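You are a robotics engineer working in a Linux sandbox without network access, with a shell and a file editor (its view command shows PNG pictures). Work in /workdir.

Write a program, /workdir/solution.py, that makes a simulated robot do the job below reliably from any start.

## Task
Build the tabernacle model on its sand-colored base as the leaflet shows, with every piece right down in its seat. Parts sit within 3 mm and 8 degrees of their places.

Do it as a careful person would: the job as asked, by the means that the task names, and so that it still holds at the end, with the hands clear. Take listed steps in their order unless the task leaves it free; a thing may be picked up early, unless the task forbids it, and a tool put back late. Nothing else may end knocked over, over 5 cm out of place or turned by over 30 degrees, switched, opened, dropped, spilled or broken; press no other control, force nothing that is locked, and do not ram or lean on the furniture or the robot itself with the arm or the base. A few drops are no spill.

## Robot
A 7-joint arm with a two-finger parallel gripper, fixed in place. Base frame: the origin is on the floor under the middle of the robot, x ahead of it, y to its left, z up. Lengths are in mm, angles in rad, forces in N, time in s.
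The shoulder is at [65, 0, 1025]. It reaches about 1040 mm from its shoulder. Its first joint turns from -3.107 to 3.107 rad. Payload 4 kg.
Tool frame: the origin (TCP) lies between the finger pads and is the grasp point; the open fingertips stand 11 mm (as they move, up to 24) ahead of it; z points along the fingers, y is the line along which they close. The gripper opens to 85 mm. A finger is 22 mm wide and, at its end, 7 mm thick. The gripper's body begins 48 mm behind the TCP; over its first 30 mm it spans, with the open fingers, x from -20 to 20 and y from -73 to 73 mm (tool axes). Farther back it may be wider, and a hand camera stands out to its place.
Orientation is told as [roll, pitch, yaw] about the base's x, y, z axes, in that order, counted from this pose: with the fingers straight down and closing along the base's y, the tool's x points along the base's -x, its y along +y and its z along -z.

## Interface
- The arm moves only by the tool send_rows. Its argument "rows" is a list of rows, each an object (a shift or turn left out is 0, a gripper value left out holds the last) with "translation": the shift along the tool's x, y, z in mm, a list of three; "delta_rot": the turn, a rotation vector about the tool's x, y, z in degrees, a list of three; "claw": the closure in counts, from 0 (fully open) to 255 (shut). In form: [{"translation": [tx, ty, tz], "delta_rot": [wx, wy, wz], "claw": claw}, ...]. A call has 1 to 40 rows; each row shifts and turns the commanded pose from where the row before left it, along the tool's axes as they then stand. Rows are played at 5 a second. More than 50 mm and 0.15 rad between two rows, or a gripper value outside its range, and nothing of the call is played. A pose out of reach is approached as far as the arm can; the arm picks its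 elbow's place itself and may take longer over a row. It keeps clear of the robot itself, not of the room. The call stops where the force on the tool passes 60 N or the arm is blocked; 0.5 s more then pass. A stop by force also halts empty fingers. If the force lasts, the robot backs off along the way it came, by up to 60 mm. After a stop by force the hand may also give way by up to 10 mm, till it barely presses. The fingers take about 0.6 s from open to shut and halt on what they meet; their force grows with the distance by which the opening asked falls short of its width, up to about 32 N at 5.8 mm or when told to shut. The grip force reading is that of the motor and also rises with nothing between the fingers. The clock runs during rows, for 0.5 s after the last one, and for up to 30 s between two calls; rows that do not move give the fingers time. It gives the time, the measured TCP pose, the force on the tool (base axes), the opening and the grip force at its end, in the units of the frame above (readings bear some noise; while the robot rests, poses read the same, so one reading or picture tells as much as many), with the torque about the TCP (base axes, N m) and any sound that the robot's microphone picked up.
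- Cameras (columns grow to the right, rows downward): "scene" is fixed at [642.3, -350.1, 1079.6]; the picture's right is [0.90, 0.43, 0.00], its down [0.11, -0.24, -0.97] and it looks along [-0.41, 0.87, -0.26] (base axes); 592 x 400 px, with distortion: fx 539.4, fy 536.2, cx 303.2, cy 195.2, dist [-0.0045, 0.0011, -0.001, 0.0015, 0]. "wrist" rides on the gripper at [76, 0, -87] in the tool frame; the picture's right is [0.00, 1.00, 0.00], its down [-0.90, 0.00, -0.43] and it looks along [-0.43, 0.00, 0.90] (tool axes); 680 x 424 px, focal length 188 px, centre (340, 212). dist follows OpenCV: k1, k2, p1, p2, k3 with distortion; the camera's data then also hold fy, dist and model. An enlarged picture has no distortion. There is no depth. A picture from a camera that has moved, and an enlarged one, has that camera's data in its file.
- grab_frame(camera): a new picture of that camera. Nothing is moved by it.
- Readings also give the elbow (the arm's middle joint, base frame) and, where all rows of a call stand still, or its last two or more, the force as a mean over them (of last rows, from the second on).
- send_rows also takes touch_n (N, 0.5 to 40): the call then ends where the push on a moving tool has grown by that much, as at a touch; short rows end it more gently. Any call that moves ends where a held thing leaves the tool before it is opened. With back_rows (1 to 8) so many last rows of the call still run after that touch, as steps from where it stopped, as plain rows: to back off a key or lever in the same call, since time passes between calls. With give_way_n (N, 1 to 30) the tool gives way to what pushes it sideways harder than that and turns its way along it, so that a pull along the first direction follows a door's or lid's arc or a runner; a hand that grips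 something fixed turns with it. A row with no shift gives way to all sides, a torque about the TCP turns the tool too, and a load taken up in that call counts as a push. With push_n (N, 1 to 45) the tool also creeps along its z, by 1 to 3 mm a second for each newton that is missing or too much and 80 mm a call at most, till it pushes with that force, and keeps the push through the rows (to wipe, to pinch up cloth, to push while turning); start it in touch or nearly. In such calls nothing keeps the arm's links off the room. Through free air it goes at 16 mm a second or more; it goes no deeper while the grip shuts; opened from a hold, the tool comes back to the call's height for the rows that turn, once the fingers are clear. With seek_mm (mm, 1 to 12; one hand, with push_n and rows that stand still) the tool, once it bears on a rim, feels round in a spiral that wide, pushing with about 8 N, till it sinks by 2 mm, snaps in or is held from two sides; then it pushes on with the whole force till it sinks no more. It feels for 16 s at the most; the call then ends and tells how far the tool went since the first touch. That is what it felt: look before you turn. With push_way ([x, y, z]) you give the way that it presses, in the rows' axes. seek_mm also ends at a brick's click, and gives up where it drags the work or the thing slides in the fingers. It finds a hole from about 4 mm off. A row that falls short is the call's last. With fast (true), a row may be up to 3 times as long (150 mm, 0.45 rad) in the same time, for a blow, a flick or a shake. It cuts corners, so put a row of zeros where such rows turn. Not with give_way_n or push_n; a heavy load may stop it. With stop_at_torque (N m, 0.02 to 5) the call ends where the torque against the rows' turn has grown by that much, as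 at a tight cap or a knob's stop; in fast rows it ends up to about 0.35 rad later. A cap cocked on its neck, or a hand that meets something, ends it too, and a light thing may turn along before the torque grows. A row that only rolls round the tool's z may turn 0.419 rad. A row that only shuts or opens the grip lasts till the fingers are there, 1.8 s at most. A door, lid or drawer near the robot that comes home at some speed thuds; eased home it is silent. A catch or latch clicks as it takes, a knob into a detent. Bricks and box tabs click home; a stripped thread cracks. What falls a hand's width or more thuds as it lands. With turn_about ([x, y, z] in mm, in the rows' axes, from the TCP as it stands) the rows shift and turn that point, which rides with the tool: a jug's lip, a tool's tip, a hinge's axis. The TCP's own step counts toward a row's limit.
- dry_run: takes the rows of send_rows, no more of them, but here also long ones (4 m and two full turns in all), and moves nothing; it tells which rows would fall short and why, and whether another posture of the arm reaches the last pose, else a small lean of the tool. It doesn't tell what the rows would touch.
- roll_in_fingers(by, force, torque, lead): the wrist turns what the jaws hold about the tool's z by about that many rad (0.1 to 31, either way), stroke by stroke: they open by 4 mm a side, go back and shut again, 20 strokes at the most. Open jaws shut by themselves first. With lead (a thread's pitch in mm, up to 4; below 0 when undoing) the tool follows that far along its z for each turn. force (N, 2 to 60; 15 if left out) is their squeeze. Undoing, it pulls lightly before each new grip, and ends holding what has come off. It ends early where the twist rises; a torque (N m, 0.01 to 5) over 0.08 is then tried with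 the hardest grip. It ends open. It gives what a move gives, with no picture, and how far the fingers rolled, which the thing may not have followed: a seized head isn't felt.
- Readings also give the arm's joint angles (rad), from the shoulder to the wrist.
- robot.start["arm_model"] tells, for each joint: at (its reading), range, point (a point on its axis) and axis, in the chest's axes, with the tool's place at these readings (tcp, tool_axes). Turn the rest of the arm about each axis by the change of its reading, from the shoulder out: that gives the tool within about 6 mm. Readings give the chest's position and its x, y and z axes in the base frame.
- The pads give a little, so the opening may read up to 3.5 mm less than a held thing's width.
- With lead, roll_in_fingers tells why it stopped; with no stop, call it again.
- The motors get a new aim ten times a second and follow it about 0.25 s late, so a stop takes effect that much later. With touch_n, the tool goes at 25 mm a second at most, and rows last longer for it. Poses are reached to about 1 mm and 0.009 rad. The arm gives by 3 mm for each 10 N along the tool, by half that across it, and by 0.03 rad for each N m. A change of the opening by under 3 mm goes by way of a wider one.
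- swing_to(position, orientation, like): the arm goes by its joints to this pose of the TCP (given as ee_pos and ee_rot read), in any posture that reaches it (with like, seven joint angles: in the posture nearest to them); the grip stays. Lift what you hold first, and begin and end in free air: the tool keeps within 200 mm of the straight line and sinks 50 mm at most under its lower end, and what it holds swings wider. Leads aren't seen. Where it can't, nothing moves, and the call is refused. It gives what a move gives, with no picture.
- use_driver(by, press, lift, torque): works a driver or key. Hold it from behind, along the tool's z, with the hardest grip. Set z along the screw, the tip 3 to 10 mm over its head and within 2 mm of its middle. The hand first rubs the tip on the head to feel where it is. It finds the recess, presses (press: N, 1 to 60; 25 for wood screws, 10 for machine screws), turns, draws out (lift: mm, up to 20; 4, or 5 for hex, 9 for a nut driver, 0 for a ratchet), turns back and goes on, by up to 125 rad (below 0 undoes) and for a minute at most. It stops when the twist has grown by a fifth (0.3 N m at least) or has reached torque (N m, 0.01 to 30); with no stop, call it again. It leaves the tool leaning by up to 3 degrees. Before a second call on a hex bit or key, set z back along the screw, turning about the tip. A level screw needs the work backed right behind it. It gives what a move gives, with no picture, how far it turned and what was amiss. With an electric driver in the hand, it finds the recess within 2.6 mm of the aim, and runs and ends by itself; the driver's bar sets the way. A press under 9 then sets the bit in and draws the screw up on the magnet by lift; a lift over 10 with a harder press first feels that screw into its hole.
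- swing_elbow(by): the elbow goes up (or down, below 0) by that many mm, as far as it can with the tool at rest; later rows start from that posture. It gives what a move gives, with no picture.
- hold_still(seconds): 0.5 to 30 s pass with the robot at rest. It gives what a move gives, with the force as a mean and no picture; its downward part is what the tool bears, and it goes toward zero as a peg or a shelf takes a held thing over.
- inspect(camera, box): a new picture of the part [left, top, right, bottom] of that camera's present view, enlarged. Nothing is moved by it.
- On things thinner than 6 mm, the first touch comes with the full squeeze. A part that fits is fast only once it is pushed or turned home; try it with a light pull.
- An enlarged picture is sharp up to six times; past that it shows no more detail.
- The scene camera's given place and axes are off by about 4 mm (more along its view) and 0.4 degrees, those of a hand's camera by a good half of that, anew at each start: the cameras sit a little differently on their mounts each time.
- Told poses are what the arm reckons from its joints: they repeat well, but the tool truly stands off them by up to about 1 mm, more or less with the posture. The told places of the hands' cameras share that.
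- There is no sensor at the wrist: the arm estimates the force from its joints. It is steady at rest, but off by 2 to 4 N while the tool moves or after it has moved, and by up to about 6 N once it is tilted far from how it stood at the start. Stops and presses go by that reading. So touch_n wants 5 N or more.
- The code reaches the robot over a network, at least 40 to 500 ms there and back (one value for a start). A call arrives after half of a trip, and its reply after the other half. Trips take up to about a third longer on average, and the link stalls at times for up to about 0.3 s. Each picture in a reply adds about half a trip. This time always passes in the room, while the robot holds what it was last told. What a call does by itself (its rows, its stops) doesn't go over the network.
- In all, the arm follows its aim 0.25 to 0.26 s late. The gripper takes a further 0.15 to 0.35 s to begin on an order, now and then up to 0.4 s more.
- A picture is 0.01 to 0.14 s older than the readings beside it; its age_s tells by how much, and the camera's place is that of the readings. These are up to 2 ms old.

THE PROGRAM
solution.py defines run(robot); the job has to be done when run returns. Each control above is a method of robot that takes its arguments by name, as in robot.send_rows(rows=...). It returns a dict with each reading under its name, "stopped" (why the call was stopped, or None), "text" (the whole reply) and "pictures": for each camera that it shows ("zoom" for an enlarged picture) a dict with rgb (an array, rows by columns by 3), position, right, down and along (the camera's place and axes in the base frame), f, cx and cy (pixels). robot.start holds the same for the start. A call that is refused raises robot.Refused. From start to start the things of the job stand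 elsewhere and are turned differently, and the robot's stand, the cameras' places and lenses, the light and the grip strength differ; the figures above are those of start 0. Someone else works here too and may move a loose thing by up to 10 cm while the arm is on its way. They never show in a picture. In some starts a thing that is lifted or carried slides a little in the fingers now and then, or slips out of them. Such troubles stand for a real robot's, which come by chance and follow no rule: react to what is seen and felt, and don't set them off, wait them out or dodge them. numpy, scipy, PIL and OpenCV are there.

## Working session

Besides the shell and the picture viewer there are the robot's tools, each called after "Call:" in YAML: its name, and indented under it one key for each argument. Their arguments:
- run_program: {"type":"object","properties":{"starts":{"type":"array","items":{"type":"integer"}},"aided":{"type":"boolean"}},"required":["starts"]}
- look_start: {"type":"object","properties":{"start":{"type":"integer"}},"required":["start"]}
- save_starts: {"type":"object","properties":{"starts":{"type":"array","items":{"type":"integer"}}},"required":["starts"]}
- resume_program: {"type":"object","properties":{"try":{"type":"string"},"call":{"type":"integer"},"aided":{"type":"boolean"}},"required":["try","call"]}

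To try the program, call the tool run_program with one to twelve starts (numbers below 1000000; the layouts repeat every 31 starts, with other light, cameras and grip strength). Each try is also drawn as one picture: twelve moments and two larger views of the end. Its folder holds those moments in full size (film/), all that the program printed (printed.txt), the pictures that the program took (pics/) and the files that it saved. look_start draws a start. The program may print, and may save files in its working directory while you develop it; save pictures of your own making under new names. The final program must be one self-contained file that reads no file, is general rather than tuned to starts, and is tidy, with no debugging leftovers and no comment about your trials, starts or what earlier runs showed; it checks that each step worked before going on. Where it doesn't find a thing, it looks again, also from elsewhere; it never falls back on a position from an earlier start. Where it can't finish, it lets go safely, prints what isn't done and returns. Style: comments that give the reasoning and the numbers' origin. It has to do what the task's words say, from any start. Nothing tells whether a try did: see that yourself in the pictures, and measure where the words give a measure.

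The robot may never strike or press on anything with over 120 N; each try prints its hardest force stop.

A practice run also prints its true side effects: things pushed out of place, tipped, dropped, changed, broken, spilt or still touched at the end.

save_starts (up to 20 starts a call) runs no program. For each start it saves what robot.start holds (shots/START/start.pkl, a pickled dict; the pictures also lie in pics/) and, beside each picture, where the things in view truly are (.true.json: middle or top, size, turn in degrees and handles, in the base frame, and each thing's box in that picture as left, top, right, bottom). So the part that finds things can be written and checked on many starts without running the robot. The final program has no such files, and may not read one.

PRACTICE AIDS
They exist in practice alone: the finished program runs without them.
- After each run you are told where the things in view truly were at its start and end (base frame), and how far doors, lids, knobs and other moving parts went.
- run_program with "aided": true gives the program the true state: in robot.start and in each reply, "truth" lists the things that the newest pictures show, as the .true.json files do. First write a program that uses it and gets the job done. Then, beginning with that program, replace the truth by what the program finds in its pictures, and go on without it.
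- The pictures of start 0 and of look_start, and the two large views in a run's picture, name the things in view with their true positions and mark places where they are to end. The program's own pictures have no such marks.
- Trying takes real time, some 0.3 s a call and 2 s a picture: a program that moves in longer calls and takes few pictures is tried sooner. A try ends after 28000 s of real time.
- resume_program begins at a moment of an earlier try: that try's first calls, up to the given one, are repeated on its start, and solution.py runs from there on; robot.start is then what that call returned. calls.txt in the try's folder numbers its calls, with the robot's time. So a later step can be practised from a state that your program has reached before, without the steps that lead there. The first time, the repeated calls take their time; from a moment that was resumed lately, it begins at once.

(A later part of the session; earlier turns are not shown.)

View /tmp/m.png

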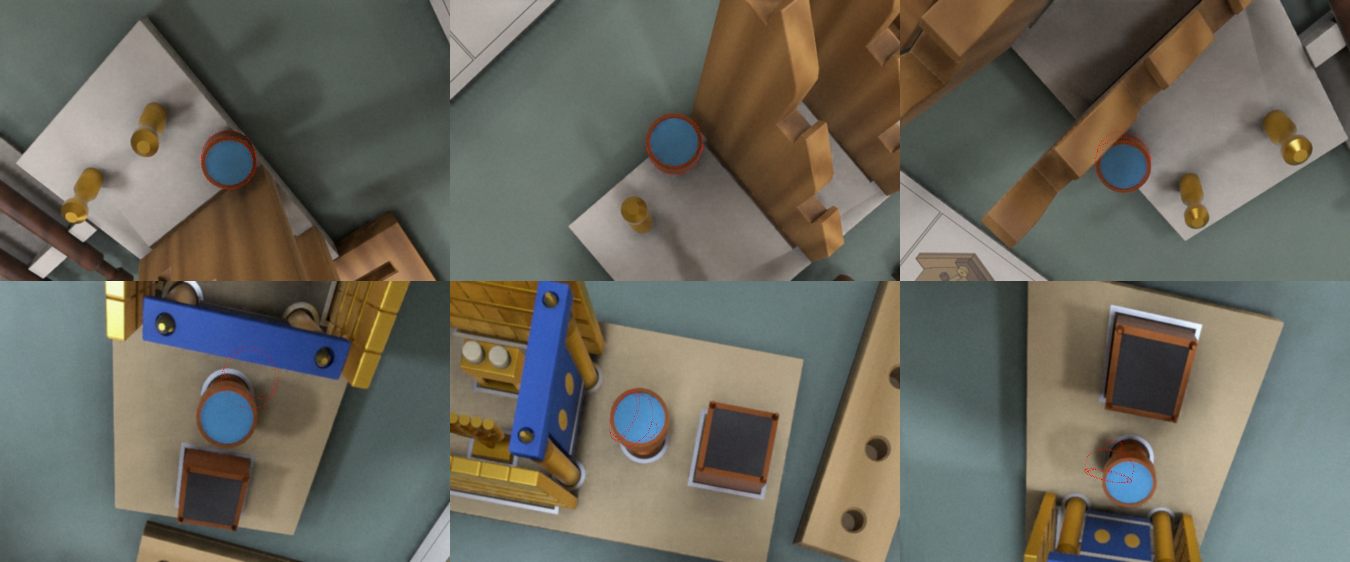

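Call:
run_program:
  starts: [75,76,78,79,80,81,93,94,95,96,97,98]
  aided: true

```text
start 75: the program ran to its end; ended at 1218 s after 463 calls; force stops 0; side effects: none; picture: runs/022_start75/film.png
truly, at the start (base frame, mm): tabernacle base middle [449.0, 443.0, 749.0], turned -38.0 degrees; long wall middle [211.0, 584.0, 784.0], turned -45.0 degrees; long wall middle [241.0, 614.0, 784.0], turned -45.0 degrees; long wall middle [270.0, 644.0, 784.0], turned -45.0 degrees; long wall middle [300.0, 673.0, 784.0], turned -45.0 degrees; short wall middle [181.0, 555.0, 784.0], turned -45.0 degrees; pillar middle [573.0, 198.0, 786.0], turned -45.0 degrees; pillar middle [604.0, 229.0, 786.0], turned -45.0 degrees; veil middle [122.0, 495.0, 776.0], turned -45.0 degrees; pillar middle [635.0, 260.0, 786.0], turned -45.0 degrees; pillar middle [667.0, 290.0, 786.0], turned -45.0 degrees; door screen middle [152.0, 525.0, 776.0], turned -45.0 degrees; ark chest middle [177.0, 399.0, 755.0], turned 116.0 degrees; winged ark cover middle [82.0, 443.0, 755.0], turned -129.0 degrees; incense altar middle [410.0, 313.0, 760.0], turned -118.0 degrees; bronze altar middle [454.0, 257.0, 758.0], turned 48.0 degrees
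truly, at the end (base frame, mm): tabernacle base middle [449.0, 443.0, 749.0], turned -38.0 degrees; long wall middle [396.0, 543.0, 786.0], turned -37.0 degrees; long wall middle [476.0, 481.0, 786.0], turned -38.0 degrees; long wall middle [340.0, 470.0, 786.0], turned -38.0 degrees; long wall middle [421.0, 408.0, 786.0], turned -38.0 degrees; short wall middle [332.0, 534.0, 786.0], turned -128.0 degrees; pillar middle [402.0, 516.0, 788.0], turned -65.0 degrees; pillar middle [367.0, 470.0, 788.0], turned -31.0 degrees; veil middle [385.0, 494.0, 794.0], turned -128.0 degrees; pillar middle [500.0, 442.0, 788.0], turned -31.0 degrees; pillar middle [464.0, 396.0, 788.0], turned -93.0 degrees; door screen middle [482.0, 419.0, 794.0], turned -127.0 degrees; ark chest middle [358.0, 515.0, 763.0], turned 142.0 degrees; winged ark cover middle [358.0, 515.0, 787.0], turned 142.0 degrees; incense altar middle [408.0, 476.0, 768.0], turned -38.0 degrees; bronze altar middle [556.0, 362.0, 766.0], turned 52.0 degrees
[45] ark chest: the fingers closed to 0.0 mm instead of 22
[51] ark chest: it isn't where it was
seated 19 calls 463 real 1951 cpu 279

start 76: the program ran to its end; ended at 940 s after 439 calls; force stops 0; side effects: none; picture: runs/022_start76/film.png
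truly, at the start (base frame, mm): tabernacle base middle [437.0, 426.0, 749.0], turned -52.0 degrees; long wall middle [242.0, 608.0, 784.0], turned -50.0 degrees; long wall middle [274.0, 635.0, 784.0], turned -50.0 degrees; long wall middle [306.0, 662.0, 784.0], turned -50.0 degrees; long wall middle [338.0, 689.0, 784.0], turned -50.0 degrees; short wall middle [210.0, 581.0, 784.0], turned -50.0 degrees; pillar middle [627.0, 290.0, 786.0], turned -61.0 degrees; pillar middle [666.0, 311.0, 786.0], turned -61.0 degrees; veil middle [146.0, 526.0, 776.0], turned -50.0 degrees; pillar middle [704.0, 332.0, 786.0], turned -61.0 degrees; pillar middle [742.0, 354.0, 786.0], turned -61.0 degrees; door screen middle [178.0, 553.0, 776.0], turned -50.0 degrees; ark chest middle [286.0, 356.0, 755.0], turned 57.0 degrees; winged ark cover middle [358.0, 227.0, 755.0], turned -148.0 degrees; incense altar middle [111.0, 487.0, 760.0], turned -174.0 degrees; bronze altar middle [483.0, 142.0, 758.0], turned 109.0 degrees
truly, at the end (base frame, mm): tabernacle base middle [437.0, 426.0, 749.0], turned -52.0 degrees; long wall middle [410.0, 535.0, 786.0], turned -51.0 degrees; long wall middle [473.0, 455.0, 786.0], turned -52.0 degrees; long wall middle [337.0, 479.0, 786.0], turned -52.0 degrees; long wall middle [400.0, 398.0, 786.0], turned -51.0 degrees; short wall middle [346.0, 543.0, 786.0], turned -142.0 degrees; pillar middle [409.0, 508.0, 788.0], turned -31.0 degrees; pillar middle [364.0, 472.0, 788.0], turned -82.0 degrees; veil middle [387.0, 490.0, 794.0], turned -142.0 degrees; pillar middle [486.0, 412.0, 788.0], turned -52.0 degrees; pillar middle [440.0, 375.0, 788.0], turned -27.0 degrees; door screen middle [463.0, 394.0, 794.0], turned -142.0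 degrees; ark chest middle [366.0, 517.0, 763.0], turned -52.0 degrees; winged ark cover middle [366.0, 517.0, 787.0], turned 129.0 degrees; incense altar middle [405.0, 468.0, 768.0], turned 128.0 degrees; bronze altar middle [521.0, 320.0, 766.0], turned 128.0 degrees
seated 19 calls 439 real 1849 cpu 261

start 78: the program ran to its end; ended at 1095 s after 430 calls; force stops 0; side effects: none; picture: runs/022_start78/film.png
truly, at the start (base frame, mm): tabernacle base middle [417.0, 344.0, 749.0], turned -46.0 degrees; long wall middle [201.0, 468.0, 784.0], turned -47.0 degrees; long wall middle [231.0, 497.0, 784.0], turned -47.0 degrees; long wall middle [262.0, 526.0, 784.0], turned -47.0 degrees; long wall middle [292.0, 555.0, 784.0], turned -47.0 degrees; short wall middle [170.0, 439.0, 784.0], turned -47.0 degrees; pillar middle [609.0, 136.0, 786.0], turned -38.0 degrees; pillar middle [636.0, 171.0, 786.0], turned -38.0 degrees; veil middle [109.0, 381.0, 776.0], turned -47.0 degrees; pillar middle [663.0, 206.0, 786.0], turned -38.0 degrees; pillar middle [690.0, 241.0, 786.0], turned -38.0 degrees; door screen middle [140.0, 410.0, 776.0], turned -47.0 degrees; ark chest middle [322.0, 130.0, 755.0], turned -22.0 degrees; winged ark cover middle [448.0, 459.0, 755.0], turned -124.0 degrees; incense altar middle [195.0, 296.0, 760.0], turned 20.0 degrees; bronze altar middle [439.0, 144.0, 758.0], turned 50.0 degrees
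truly, at the end (base frame, mm): tabernacle base middle [417.0, 344.0, 749.0], turned -46.0 degrees; long wall middle [378.0, 450.0, 786.0], turned -46.0 degrees; long wall middle [449.0, 378.0, 786.0], turned -46.0 degrees; long wall middle [312.0, 386.0, 786.0], turned -46.0 degrees; long wall middle [384.0, 313.0, 786.0], turned -46.0 degrees; short wall middle [313.0, 451.0, 786.0], turned -136.0 degrees; pillar middle [381.0, 424.0, 788.0], turned -57.0 degrees; pillar middle [339.0, 383.0, 788.0], turned -26.0 degrees; veil middle [360.0, 403.0, 794.0], turned -136.0 degrees; pillar middle [467.0, 335.0, 788.0], turned -32.0 degrees; pillar middle [425.0, 295.0, 788.0], turned -88.0 degrees; door screen middle [447.0, 315.0, 794.0], turned -136.0 degrees; ark chest middle [336.0, 428.0, 763.0], turned -46.0 degrees; winged ark cover middle [336.0, 428.0, 787.0], turned -46.0 degrees; incense altar middle [381.0, 382.0, 768.0], turned 44.0 degrees; bronze altar middle [511.0, 249.0, 766.0], turned 44.0 degrees
seated 19 calls 430 real 1890 cpu 261

start 79: the program ran to its end; ended at 900 s after 438 calls; force stops 0; side effects: none; picture: runs/022_start79/film.png
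truly, at the start (base frame, mm): tabernacle base middle [370.0, 535.0, 749.0], turned -46.0 degrees; long wall middle [141.0, 707.0, 784.0], turned -51.0 degrees; long wall middle [174.0, 734.0, 784.0], turned -51.0 degrees; long wall middle [207.0, 760.0, 784.0], turned -51.0 degrees; long wall middle [239.0, 786.0, 784.0], turned -51.0 degrees; short wall middle [109.0, 681.0, 784.0], turned -51.0 degrees; pillar middle [491.0, 363.0, 786.0], turned -45.0 degrees; pillar middle [523.0, 394.0, 786.0], turned -45.0 degrees; veil middle [43.0, 628.0, 776.0], turned -51.0 degrees; pillar middle [554.0, 425.0, 786.0], turned -45.0 degrees; pillar middle [585.0, 456.0, 786.0], turned -45.0 degrees; door screen middle [76.0, 654.0, 776.0], turned -51.0 degrees; ark chest middle [123.0, 491.0, 755.0], turned -154.0 degrees; winged ark cover middle [473.0, 623.0, 755.0], turned 24.0 degrees; incense altar middle [202.0, 414.0, 760.0], turned -169.0 degrees; bronze altar middle [648.0, 423.0, 758.0], turned 116.0 degrees
truly, at the end (base frame, mm): tabernacle base middle [370.0, 535.0, 749.0], turned -46.0 degrees; long wall middle [331.0, 641.0, 786.0], turned 134.0 degrees; long wall middle [402.0, 567.0, 786.0], turned -45.0 degrees; long wall middle [265.0, 576.0, 786.0], turned 134.0 degrees; long wall middle [337.0, 503.0, 786.0], turned -46.0 degrees; short wall middle [266.0, 641.0, 786.0], turned -135.0 degrees; pillar middle [333.0, 614.0, 788.0], turned -18.0 degrees; pillar middle [291.0, 573.0, 788.0], turned -63.0 degrees; veil middle [312.0, 594.0, 794.0], turned -136.0 degrees; pillar middle [420.0, 526.0, 788.0], turned -49.0 degrees; pillar middle [378.0, 485.0, 788.0], turned -7.0 degrees; door screen middle [399.0, 505.0, 794.0], turned -135.0 degrees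; ark chest middle [289.0, 618.0, 763.0], turned 134.0 degrees; winged ark cover middle [289.0, 619.0, 787.0], turned -46.0 degrees; incense altar middle [333.0, 573.0, 768.0], turned -136.0 degrees; bronze altar middle [464.0, 440.0, 766.0], turned 134.0 degrees
seated 19 calls 438 real 1780 cpu 257

start 80: the program ran to its end; ended at 914 s after 437 calls; force stops 0; side effects: none; picture: runs/022_start80/film.png
truly, at the start (base frame, mm): tabernacle base middle [406.0, 556.0, 749.0], turned -52.0 degrees; long wall middle [179.0, 687.0, 784.0], turned -44.0 degrees; long wall middle [208.0, 717.0, 784.0], turned -44.0 degrees; long wall middle [238.0, 747.0, 784.0], turned -44.0 degrees; long wall middle [267.0, 778.0, 784.0], turned -44.0 degrees; short wall middle [150.0, 657.0, 784.0], turned -44.0 degrees; pillar middle [537.0, 317.0, 786.0], turned -43.0 degrees; pillar middle [567.0, 349.0, 786.0], turned -43.0 degrees; veil middle [92.0, 596.0, 776.0], turned -44.0 degrees; pillar middle [597.0, 382.0, 786.0], turned -43.0 degrees; pillar middle [627.0, 414.0, 786.0], turned -43.0 degrees; door screen middle [121.0, 626.0, 776.0], turned -44.0 degrees; ark chest middle [311.0, 307.0, 755.0], turned 76.0 degrees; winged ark cover middle [325.0, 451.0, 755.0], turned 69.0 degrees; incense altar middle [218.0, 587.0, 760.0], turned -7.0 degrees; bronze altar middle [387.0, 257.0, 758.0], turned 155.0 degrees
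truly, at the end (base frame, mm): tabernacle base middle [406.0, 556.0, 749.0], turned -52.0 degrees; long wall middle [378.0, 666.0, 786.0], turned -52.0 degrees; long wall middle [442.0, 586.0, 786.0], turned -52.0 degrees; long wall middle [306.0, 610.0, 786.0], turned -52.0 degrees; long wall middle [369.0, 529.0, 786.0], turned -52.0 degrees; short wall middle [314.0, 674.0, 786.0], turned -142.0 degrees; pillar middle [378.0, 639.0, 788.0], turned -20.0 degrees; pillar middle [332.0, 603.0, 788.0], turned -11.0 degrees; veil middle [356.0, 621.0, 794.0], turned -142.0 degrees; pillar middle [453.0, 542.0, 788.0], turned -44.0 degrees; pillar middle [408.0, 507.0, 788.0], turned -6.0 degrees; door screen middle [431.0, 525.0, 794.0], turned -142.0 degrees; ark chest middle [334.0, 648.0, 763.0], turned 128.0 degrees; winged ark cover middle [335.0, 648.0, 787.0], turned -52.0 degrees; incense altar middle [373.0, 598.0, 768.0], turned 38.0 degrees; bronze altar middle [488.0, 451.0, 766.0], turned 128.0 degrees
seated 19 calls 437 real 1740 cpu 249

start 81: the program ran to its end; ended at 909 s after 431 calls; force stops 0; side effects: none; picture: runs/022_start81/film.png
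truly, at the start (base frame, mm): tabernacle base middle [416.0, 550.0, 749.0], turned -48.0 degrees; long wall middle [146.0, 654.0, 784.0], turned -47.0 degrees; long wall middle [176.0, 683.0, 784.0], turned -47.0 degrees; long wall middle [207.0, 712.0, 784.0], turned -47.0 degrees; long wall middle [237.0, 741.0, 784.0], turned -47.0 degrees; short wall middle [115.0, 625.0, 784.0], turned -47.0 degrees; pillar middle [570.0, 306.0, 786.0], turned -47.0 degrees; pillar middle [602.0, 336.0, 786.0], turned -47.0 degrees; veil middle [54.0, 568.0, 776.0], turned -47.0 degrees; pillar middle [634.0, 366.0, 786.0], turned -47.0 degrees; pillar middle [666.0, 396.0, 786.0], turned -47.0 degrees; door screen middle [85.0, 597.0, 776.0], turned -47.0 degrees; ark chest middle [249.0, 459.0, 755.0], turned -41.0 degrees; winged ark cover middle [334.0, 323.0, 755.0], turned -96.0 degrees; incense altar middle [535.0, 241.0, 760.0], turned -153.0 degrees; bronze altar middle [391.0, 290.0, 758.0], turned 23.0 degrees
truly, at the end (base frame, mm): tabernacle base middle [416.0, 550.0, 749.0], turned -48.0 degrees; long wall middle [382.0, 658.0, 786.0], turned -48.0 degrees; long wall middle [450.0, 581.0, 786.0], turned -49.0 degrees; long wall middle [313.0, 596.0, 786.0], turned -48.0 degrees; long wall middle [381.0, 520.0, 786.0], turned -48.0 degrees; short wall middle [317.0, 661.0, 786.0], turned -138.0 degrees; pillar middle [383.0, 631.0, 788.0], turned -85.0 degrees; pillar middle [340.0, 592.0, 788.0], turned 11.0 degrees; veil middle [362.0, 611.0, 794.0], turned -138.0 degrees; pillar middle [465.0, 539.0, 788.0], turned -35.0 degrees; pillar middle [421.0, 500.0, 788.0], turned -4.0 degrees; door screen middle [443.0, 519.0, 794.0], turned -138.0 degrees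; ark chest middle [339.0, 637.0, 763.0], turned -48.0 degrees; winged ark cover middle [340.0, 637.0, 787.0], turned -48.0 degrees; incense altar middle [380.0, 590.0, 768.0], turned 132.0 degrees; bronze altar middle [505.0, 450.0, 766.0], turned 42.0 degrees
seated 19 calls 431 real 1738 cpu 260

start 93: the program ran to its end; ended at 997 s after 453 calls; force stops 0; side effects: none; picture: runs/022_start93/film.png
truly, at the start (base frame, mm): tabernacle base middle [354.0, 498.0, 749.0], turned -39.0 degrees; long wall middle [114.0, 630.0, 784.0], turned -46.0 degrees; long wall middle [144.0, 659.0, 784.0], turned -46.0 degrees; long wall middle [174.0, 688.0, 784.0], turned -46.0 degrees; long wall middle [204.0, 718.0, 784.0], turned -46.0 degrees; short wall middle [84.0, 600.0, 784.0], turned -46.0 degrees; pillar middle [492.0, 271.0, 786.0], turned -38.0 degrees; pillar middle [519.0, 305.0, 786.0], turned -38.0 degrees; veil middle [24.0, 541.0, 776.0], turned -46.0 degrees; pillar middle [546.0, 340.0, 786.0], turned -38.0 degrees; pillar middle [574.0, 375.0, 786.0], turned -38.0 degrees; door screen middle [54.0, 571.0, 776.0], turned -46.0 degrees; ark chest middle [309.0, 287.0, 755.0], turned 89.0 degrees; winged ark cover middle [150.0, 435.0, 755.0], turned -119.0 degrees; incense altar middle [241.0, 460.0, 760.0], turned -118.0 degrees; bronze altar middle [416.0, 141.0, 758.0], turned 102.0 degrees
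truly, at the end (base frame, mm): tabernacle base middle [354.0, 498.0, 749.0], turned -39.0 degrees; long wall middle [304.0, 599.0, 786.0], turned -40.0 degrees; long wall middle [383.0, 534.0, 786.0], turned 140.0 degrees; long wall middle [245.0, 528.0, 786.0], turned -40.0 degrees; long wall middle [324.0, 463.0, 786.0], turned -39.0 degrees; short wall middle [240.0, 592.0, 786.0], turned -130.0 degrees; pillar middle [309.0, 572.0, 788.0], turned -68.0 degrees; pillar middle [272.0, 527.0, 788.0], turned -39.0 degrees; veil middle [291.0, 550.0, 794.0], turned -129.0 degrees; pillar middle [404.0, 494.0, 788.0], turned -55.0 degrees; pillar middle [368.0, 449.0, 788.0], turned 20.0 degrees; door screen middle [386.0, 472.0, 794.0], turned -129.0 degrees; ark chest middle [265.0, 572.0, 763.0], turned 140.0 degrees; winged ark cover middle [264.0, 572.0, 787.0], turned 141.0 degrees; incense altar middle [314.0, 531.0, 768.0], turned -40.0 degrees; bronze altar middle [458.0, 412.0, 766.0], turned 140.0 degrees
[368] long wall: the arm didn't arrive (stopped in row 3: the held thing left the tool; the commande
seated 19 calls 453 real 1784 cpu 283

start 94: the program ran to its end; ended at 1031 s after 487 calls; force stops 0; side effects: none; picture: runs/022_start94/film.png
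truly, at the start (base frame, mm): tabernacle base middle [443.0, 508.0, 749.0], turned -49.0 degrees; long wall middle [214.0, 654.0, 784.0], turned -46.0 degrees; long wall middle [244.0, 684.0, 784.0], turned -46.0 degrees; long wall middle [274.0, 713.0, 784.0], turned -46.0 degrees; long wall middle [304.0, 743.0, 784.0], turned -46.0 degrees; short wall middle [184.0, 625.0, 784.0], turned -46.0 degrees; pillar middle [594.0, 306.0, 786.0], turned -44.0 degrees; pillar middle [625.0, 338.0, 786.0], turned -44.0 degrees; veil middle [124.0, 566.0, 776.0], turned -46.0 degrees; pillar middle [655.0, 369.0, 786.0], turned -44.0 degrees; pillar middle [686.0, 401.0, 786.0], turned -44.0 degrees; door screen middle [154.0, 596.0, 776.0], turned -46.0 degrees; ark chest middle [257.0, 464.0, 755.0], turned -48.0 degrees; winged ark cover middle [433.0, 357.0, 755.0], turned -146.0 degrees; incense altar middle [451.0, 310.0, 760.0], turned -112.0 degrees; bronze altar middle [497.0, 198.0, 758.0], turned 21.0 degrees
truly, at the end (base frame, mm): tabernacle base middle [443.0, 508.0, 749.0], turned -49.0 degrees; long wall middle [409.0, 616.0, 786.0], turned -48.0 degrees; long wall middle [477.0, 539.0, 786.0], turned -48.0 degrees; long wall middle [340.0, 555.0, 786.0], turned 131.0 degrees; long wall middle [408.0, 478.0, 786.0], turned -49.0 degrees; short wall middle [345.0, 619.0, 786.0], turned -139.0 degrees; pillar middle [411.0, 588.0, 788.0], turned -75.0 degrees; pillar middle [368.0, 550.0, 788.0], turned 4.0 degrees; veil middle [389.0, 570.0, 794.0], turned -138.0 degrees; pillar middle [492.0, 496.0, 788.0], turned -35.0 degrees; pillar middle [449.0, 458.0, 788.0], turned 4.0 degrees; door screen middle [470.0, 478.0, 794.0], turned -139.0 degrees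; ark chest middle [367.0, 595.0, 763.0], turned -49.0 degrees; winged ark cover middle [367.0, 595.0, 787.0], turned 132.0 degrees; incense altar middle [409.0, 547.0, 768.0], turned -49.0 degrees; bronze altar middle [532.0, 408.0, 766.0], turned 42.0 degrees
[359] long wall: the arm didn't arrive (stopped in row 7: the held thing left the tool; the commande
[384] long wall: the arm didn't arrive (stopped in row 1: the held thing left the tool; the commande
seated 19 calls 487 real 1886 cpu 297

start 95: the program ran to its end; ended at 923 s after 446 calls; force stops 0; side effects: none; picture: runs/022_start95/film.png
truly, at the start (base frame, mm): tabernacle base middle [285.0, 477.0, 749.0], turned -46.0 degrees; long wall middle [83.0, 678.0, 784.0], turned -46.0 degrees; long wall middle [114.0, 707.0, 784.0], turned -46.0 degrees; long wall middle [144.0, 736.0, 784.0], turned -46.0 degrees; long wall middle [174.0, 765.0, 784.0], turned -46.0 degrees; short wall middle [53.0, 649.0, 784.0], turned -46.0 degrees; pillar middle [412.0, 307.0, 786.0], turned -54.0 degrees; pillar middle [448.0, 333.0, 786.0], turned -54.0 degrees; veil middle [-8.0, 591.0, 776.0], turned -46.0 degrees; pillar middle [484.0, 359.0, 786.0], turned -54.0 degrees; pillar middle [519.0, 385.0, 786.0], turned -54.0 degrees; door screen middle [22.0, 620.0, 776.0], turned -46.0 degrees; ark chest middle [137.0, 408.0, 755.0], turned -118.0 degrees; winged ark cover middle [228.0, 264.0, 755.0], turned 83.0 degrees; incense altar middle [90.0, 381.0, 760.0], turned 156.0 degrees; bronze altar middle [356.0, 133.0, 758.0], turned 129.0 degrees
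truly, at the end (base frame, mm): tabernacle base middle [286.0, 477.0, 749.0], turned -46.0 degrees; long wall middle [248.0, 584.0, 786.0], turned -46.0 degrees; long wall middle [318.0, 510.0, 786.0], turned -46.0 degrees; long wall middle [182.0, 520.0, 786.0], turned -46.0 degrees; long wall middle [252.0, 446.0, 786.0], turned -46.0 degrees; short wall middle [183.0, 585.0, 786.0], turned -137.0 degrees; pillar middle [250.0, 557.0, 788.0], turned -18.0 degrees; pillar middle [208.0, 517.0, 788.0], turned -3.0 degrees; veil middle [229.0, 537.0, 794.0], turned -136.0 degrees; pillar middle [335.0, 468.0, 788.0], turned -47.0 degrees; pillar middle [293.0, 428.0, 788.0], turned -4.0 degrees; door screen middle [314.0, 448.0, 794.0], turned -136.0 degrees; ark chest middle [205.0, 562.0, 763.0], turned 134.0 degrees; winged ark cover middle [205.0, 561.0, 787.0], turned 134.0 degrees; incense altar middle [249.0, 516.0, 768.0], turned -136.0 degrees; bronze altar middle [378.0, 381.0, 766.0], turned 134.0 degrees
seated 19 calls 446 real 1708 cpu 262

start 96: the program ran to its end; ended at 1002 s after 460 calls; force stops 0; side effects: none; picture: runs/022_start96/film.png
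truly, at the start (base frame, mm): tabernacle base middle [452.0, 477.0, 749.0], turned -43.0 degrees; long wall middle [214.0, 622.0, 784.0], turned -52.0 degrees; long wall middle [247.0, 648.0, 784.0], turned -52.0 degrees; long wall middle [281.0, 673.0, 784.0], turned -52.0 degrees; long wall middle [314.0, 699.0, 784.0], turned -52.0 degrees; short wall middle [181.0, 597.0, 784.0], turned -52.0 degrees; pillar middle [588.0, 270.0, 786.0], turned -47.0 degrees; pillar middle [620.0, 300.0, 786.0], turned -47.0 degrees; veil middle [114.0, 546.0, 776.0], turned -52.0 degrees; pillar middle [652.0, 330.0, 786.0], turned -47.0 degrees; pillar middle [683.0, 360.0, 786.0], turned -47.0 degrees; door screen middle [147.0, 571.0, 776.0], turned -52.0 degrees; ark chest middle [186.0, 438.0, 755.0], turned 104.0 degrees; winged ark cover middle [278.0, 368.0, 755.0], turned -163.0 degrees; incense altar middle [493.0, 178.0, 760.0], turned 48.0 degrees; bronze altar middle [382.0, 379.0, 758.0], turned -132.0 degrees
truly, at the end (base frame, mm): tabernacle base middle [452.0, 477.0, 749.0], turned -43.0 degrees; long wall middle [408.0, 581.0, 786.0], turned -43.0 degrees; long wall middle [482.0, 512.0, 786.0], turned -43.0 degrees; long wall middle [346.0, 513.0, 786.0], turned -43.0 degrees; long wall middle [420.0, 444.0, 786.0], turned -43.0 degrees; short wall middle [343.0, 578.0, 786.0], turned -133.0 degrees; pillar middle [412.0, 554.0, 788.0], turned -14.0 degrees; pillar middle [372.0, 512.0, 788.0], turned -43.0 degrees; veil middle [392.0, 534.0, 794.0], turned -133.0 degrees; pillar middle [502.0, 471.0, 788.0], turned -30.0 degrees; pillar middle [463.0, 428.0, 788.0], turned 10.0 degrees; door screen middle [482.0, 450.0, 794.0], turned -132.0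 degrees; ark chest middle [367.0, 556.0, 763.0], turned 137.0 degrees; winged ark cover middle [367.0, 556.0, 787.0], turned 137.0 degrees; incense altar middle [413.0, 513.0, 768.0], turned 137.0 degrees; bronze altar middle [551.0, 386.0, 766.0], turned -133.0 degrees
[293] laver foot: it isn't where it was
seated 19 calls 460 real 1838 cpu 262

start 97: the program ran to its end; ended at 985 s after 454 calls; force stops 0; side effects: none; picture: runs/022_start97/film.png
truly, at the start (base frame, mm): tabernacle base middle [544.0, 23.0, 749.0], turned -90.0 degrees; long wall middle [493.0, 297.0, 784.0], turned -90.0 degrees; long wall middle [535.0, 297.0, 784.0], turned -90.0 degrees; long wall middle [577.0, 297.0, 784.0], turned -90.0 degrees; long wall middle [619.0, 297.0, 784.0], turned -90.0 degrees; short wall middle [451.0, 298.0, 784.0], turned -90.0 degrees; pillar middle [575.0, -208.0, 786.0], turned -88.0 degrees; pillar middle [619.0, -207.0, 786.0], turned -88.0 degrees; veil middle [367.0, 298.0, 776.0], turned -90.0 degrees; pillar middle [663.0, -205.0, 786.0], turned -88.0 degrees; pillar middle [707.0, -203.0, 786.0], turned -88.0 degrees; door screen middle [409.0, 298.0, 776.0], turned -90.0 degrees; ark chest middle [393.0, 80.0, 755.0], turned 32.0 degrees; winged ark cover middle [648.0, -10.0, 755.0], turned -168.0 degrees; incense altar middle [382.0, 138.0, 760.0], turned -123.0 degrees; bronze altar middle [352.0, -203.0, 758.0], turned 76.0 degrees
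truly, at the end (base frame, mm): tabernacle base middle [544.0, 23.0, 749.0], turned -90.0 degrees; long wall middle [591.0, 126.0, 786.0], turned -90.0 degrees; long wall middle [591.0, 24.0, 786.0], turned -90.0 degrees; long wall middle [499.0, 127.0, 786.0], turned -90.0 degrees; long wall middle [498.0, 24.0, 786.0], turned -90.0 degrees; short wall middle [545.0, 172.0, 786.0], turned 180.0 degrees; pillar middle [574.0, 105.0, 788.0], turned -115.0 degrees; pillar middle [516.0, 105.0, 788.0], turned -83.0 degrees; veil middle [545.0, 105.0, 794.0], turned 180.0 degrees; pillar middle [574.0, -18.0, 788.0], turned -85.0 degrees; pillar middle [515.0, -18.0, 788.0], turned -38.0 degrees; door screen middle [544.0, -18.0, 794.0], turned 179.0 degrees; ark chest middle [545.0, 139.0, 763.0], turned 90.0 degrees; winged ark cover middle [546.0, 140.0, 787.0], turned -90.0 degrees; incense altar middle [545.0, 76.0, 768.0], turned -90.0 degrees; bronze altar middle [544.0, -111.0, 766.0], turned 90.0 degrees
[41] ark chest: it isn't where it was
seated 19 calls 454 real 1845 cpu 265

start 98: the program ran to its end; ended at 962 s after 437 calls; force stops 0; side effects: none; picture: runs/022_start98/film.png
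truly, at the start (base frame, mm): tabernacle base middle [445.0, 343.0, 749.0], turned -48.0 degrees; long wall middle [240.0, 548.0, 784.0], turned -43.0 degrees; long wall middle [269.0, 579.0, 784.0], turned -43.0 degrees; long wall middle [298.0, 609.0, 784.0], turned -43.0 degrees; long wall middle [326.0, 640.0, 784.0], turned -43.0 degrees; short wall middle [211.0, 518.0, 784.0], turned -43.0 degrees; pillar middle [569.0, 127.0, 786.0], turned -55.0 degrees; pillar middle [605.0, 152.0, 786.0], turned -55.0 degrees; veil middle [153.0, 456.0, 776.0], turned -43.0 degrees; pillar middle [641.0, 178.0, 786.0], turned -55.0 degrees; pillar middle [677.0, 203.0, 786.0], turned -55.0 degrees; door screen middle [182.0, 487.0, 776.0], turned -43.0 degrees; ark chest middle [190.0, 319.0, 755.0], turned 2.0 degrees; winged ark cover middle [324.0, 281.0, 755.0], turned 9.0 degrees; incense altar middle [307.0, 172.0, 760.0], turned 152.0 degrees; bronze altar middle [431.0, 145.0, 758.0], turned -156.0 degrees
truly, at the end (base frame, mm): tabernacle base middle [445.0, 343.0, 749.0], turned -48.0 degrees; long wall middle [410.0, 450.0, 786.0], turned -48.0 degrees; long wall middle [478.0, 374.0, 786.0], turned -48.0 degrees; long wall middle [341.0, 388.0, 786.0], turned -48.0 degrees; long wall middle [410.0, 312.0, 786.0], turned -48.0 degrees; short wall middle [345.0, 453.0, 786.0], turned -138.0 degrees; pillar middle [411.0, 423.0, 788.0], turned -76.0 degrees; pillar middle [369.0, 384.0, 788.0], turned -43.0 degrees; veil middle [390.0, 403.0, 794.0], turned -138.0 degrees; pillar middle [494.0, 332.0, 788.0], turned -43.0 degrees; pillar middle [451.0, 292.0, 788.0], turned -101.0 degrees; door screen middle [472.0, 313.0, 794.0], turned -138.0 degrees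; ark chest middle [368.0, 429.0, 763.0], turned -48.0 degrees; winged ark cover middle [368.0, 429.0, 787.0], turned -48.0 degrees; incense altar middle [409.0, 382.0, 768.0], turned -139.0 degrees; bronze altar middle [535.0, 243.0, 766.0], turned -138.0 degrees
seated 19 calls 437 real 1765 cpu 268
```

```bash
cd /workdir/dev && cat story.sh lg.sh; ./lg.sh 022_start75 36 75 | cut -c1-200
```

```text
#!/bin/bash
# story.sh run from to : recovery events only, repeats folded
awk -v a=${2:-0} -v b=${3:-99999} '{n=substr($1,2)+0; if (n>=a && n<=b) print}' /workdir/runs/$1/log.txt | grep -E "INJECT|PRINT|ANYHOW|STAGE|PLAN.*None|REFUSED|${4:-XXXX}" | sed 's/  */ /g; s/\[ /[/g; s/ \]/]/g; s/ spot.*//; s/\(\.[0-9]\)[0-9]\]/\1]/g' | grep -v "injected drop" | awk '{k=$0; gsub(/[-0-9. ]+/,"",k); c[k]++; if ($2=="INJECT") delete c; if (c[k]<=3) print}' | cut -c1-150
#!/bin/bash
# lg.sh run from to
awk -v a=$2 -v b=$3 '{n=substr($1,2)+0; if (n>=a && n<=b) print}' /workdir/runs/$1/log.txt | sed 's/send_rows/sr/; s/the force on the tool changed.*/touch/; s/  */ /g; s/\[ /[/g; s/ \]/]/g; s/ t[0-9]\.[0-9]$//' | grep -v "${4:-XXXX}" | cut -c1-150
[36] match pillar 0.75 [572.42 198.47 745.72 -0.05 -0.08 4.58] moved [-5.2 9.65]
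[36] FOUND pillar [572.42 198.47 745.72] 4.6
[37] match pillar 0.79 [603.73 229.27 745.76 -0. -0.05 -7.33] moved [-6.81 9.24]
[37] FOUND pillar [603.73 229.27 745.76] -7.3
[38] match pillar 0.78 [634.98 259.93 745.75 -0.01 -0.03 -7.27] moved [-8.92 8.35]
[38] FOUND pillar [634.98 259.93 745.75] -7.3
[39] match pillar 0.31 [463.41 454.2 745.76 0.01 0.02 0.01] moved [0.49 -3.28]
[40] match pillar 0.78 [666.24 290.7 745.76 0.04 -0.01 9.81] moved [-10.93 7.26]
[40] FOUND pillar [666.24 290.7 745.76] 9.8
[40] misfit [213.33 -8.22 0.09] [-200.82 71.95 -8.22]
[40] PLAN ark chest cost 0.1 w22 tilt 0 slide 0 lean 0.0/0.0 t0.1 rt103 [178.53 399.28 739.55]
[41] sr 14 {} [178.8, 397.8, 838.1] F [-1.2, 0.1, 1.5] w 34.4 q357 [0.6, -0.4, -0.4] 
[42] match ark chest 0.88 [177.27 398.87 739.23 -0.09 -0.14 -154.48] moved [-1.26 -0.42]
[43] sr 2 {} [177.5, 400.1, 830.3] F [-0.6, 1.3, 1.5] w 34.4 q357 [0.5, -0.4, -0.4] 
[43] TRUE ark chest [183. 378. 756.] 116.0 tilt 0
[44] sr 13 {'touch_n': 7} [176.9, 398.4, 784.1] F [-0.2, 1.8, 0.7] w 34.4 q357 [0.5, -0.5, -0.3] 
[44] TRUE ark chest [192. 346. 756.] 116.0 tilt 0
[45] sr 3 {} [176.9, 398.5, 784.2] F [0.7, 1.0, 0.3] w 0.0 q357 [0.5, -0.5, -0.3] 
[45] PRINT ark chest: the fingers closed to 0.0 mm instead of 22
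[46] sr 3 {} [176.9, 398.5, 784.2] F [0.0, 0.9, 0.0] w 8.0 q357 [0.5, -0.5, -0.3] 
[47] sr 13 {} [177.2, 398.2, 879.9] F [0.3, 1.0, 0.3] w 8.0 q357 [0.6, -0.4, -0.5] 
[48] sr 11 {} [425.2, 416.5, 1049.5] F [-1.0, 1.8, 0.9] w 85.1 q357 [0.5, -0.3, 0.2] 
[49] base 0.79 987 [-0.05 0.04 -0.27 -0.22 0.01 -0.01]
[49] misfit [214.64 -8.53 0.12] [-202. 72.6 -8.53]
[49] PLAN ark chest cost 0.4 w22 tilt 0 slide 0 lean 0.0/0.0 t0.0 rt123 [177.27 398.87 739.23]
[50] sr 29 {} [177.1, 398.4, 839.2] F [-1.9, 0.7, 1.0] w 33.6 q357 [-0.1, 0.1, 2.2] 
[51] PRINT ark chest: it isn't where it was
[52] sr 3 {} [177.2, 398.4, 839.4] F [-1.0, 1.0, 0.4] w 40.8 q357 [-0.1, 0.1, 2.2] 
[53] sr 8 {} [177.1, 397.8, 879.5] F [0.1, 1.9, -0.3] w 40.8 q357 [-0.1, 0.1, 2.2] 
[54] sr 25 {} [426.9, 417.0, 1048.4] F [-1.0, 1.8, 0.7] w 85.1 q357 [0.6, -0.3, 0.2] 
[55] base 0.79 987 [0.21 0.18 -0.2 -0.24 -0.01 -0.]
[56] sr 10 {} [167.4, 366.5, 1050.3] F [-0.9, 1.9, 0.5] w 85.1 q357 [0.2, -0.0, 0.0] 
[61] sr 16 {} [201.9, 342.9, 915.2] F [-0.7, -0.3, -0.5] w 85.1 q357 [-0.0, 0.3, 1.2] 
[63] sr 16 {} [162.2, 265.4, 923.2] F [-0.1, 0.9, 0.6] w 85.1 q357 [0.1, 0.0, 0.0] 
[65] sr 16 {} [183.7, 350.8, 914.7] F [-0.3, 1.4, 0.9] w 85.1 q357 [0.4, -0.5, -1.0] 
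[67] ANYHOW ark chest 0.81 mid [192.75 346.9 755.02] up [0. -0. 1.] spot [193.14 347.26 754.76] t12.4
[67] misfit [235.58 -8.49 0.02] [-233.82 28.78 -8.49]
[67] PLAN ark chest cost 0.1 w22 tilt 0 slide 0 lean 0.0/0.0 t0.0 rt187 [192.75 346.9 739.27]
[68] sr 14 {} [193.5, 346.6, 838.7] F [-0.3, 0.5, 2.4] w 34.4 q357 [0.2, -0.2, -0.6] 
[69] match ark chest 0.88 [192.75 346.43 739. -0.09 -0.21 -154.39] moved [-0. -0.47]
[70] sr 2 {} [192.4, 346.9, 830.2] F [-1.0, 0.1, 1.5] w 34.4 q357 [0.2, -0.2, -0.6] 
[71] sr 13 {'touch_n': 7} [191.9, 346.7, 782.8] F [-1.6, 1.0, 2.0] w 34.4 q357 [0.2, -0.2, -0.5] 
[72] sr 4 {} [193.3, 346.8, 784.2] F [-1.0, 0.6, 0.4] w 34.4 q357 [0.2, -0.2, -0.5] 
[73] sr 3 {} [193.3, 346.7, 784.2] F [-0.8, 0.6, 0.2] w 22.1 q357 [0.2, -0.2, -0.5] 
[74] sr 4 {'touch_n': 20} [192.9, 346.3, 798.0] F [0.2, 1.3, -1.4] w 22.1 q357 [0.2, -0.2, -0.6] 
[74] TRUE ark chest [192. 346. 770.] 115.0 tilt 1
[74] ROUTE 25 h [14 14 14 14 14 14 14 25 38 38 38 38 38] end 38
[75] sr 29 {} [358.5, 515.0, 823.2] F [-0.3, 0.1, 0.5] w 22.1 q357 [0.1, -0.1, -0.1] 
[75] TRUE ark chest [358. 515. 795.] 142.0 tilt 0
```

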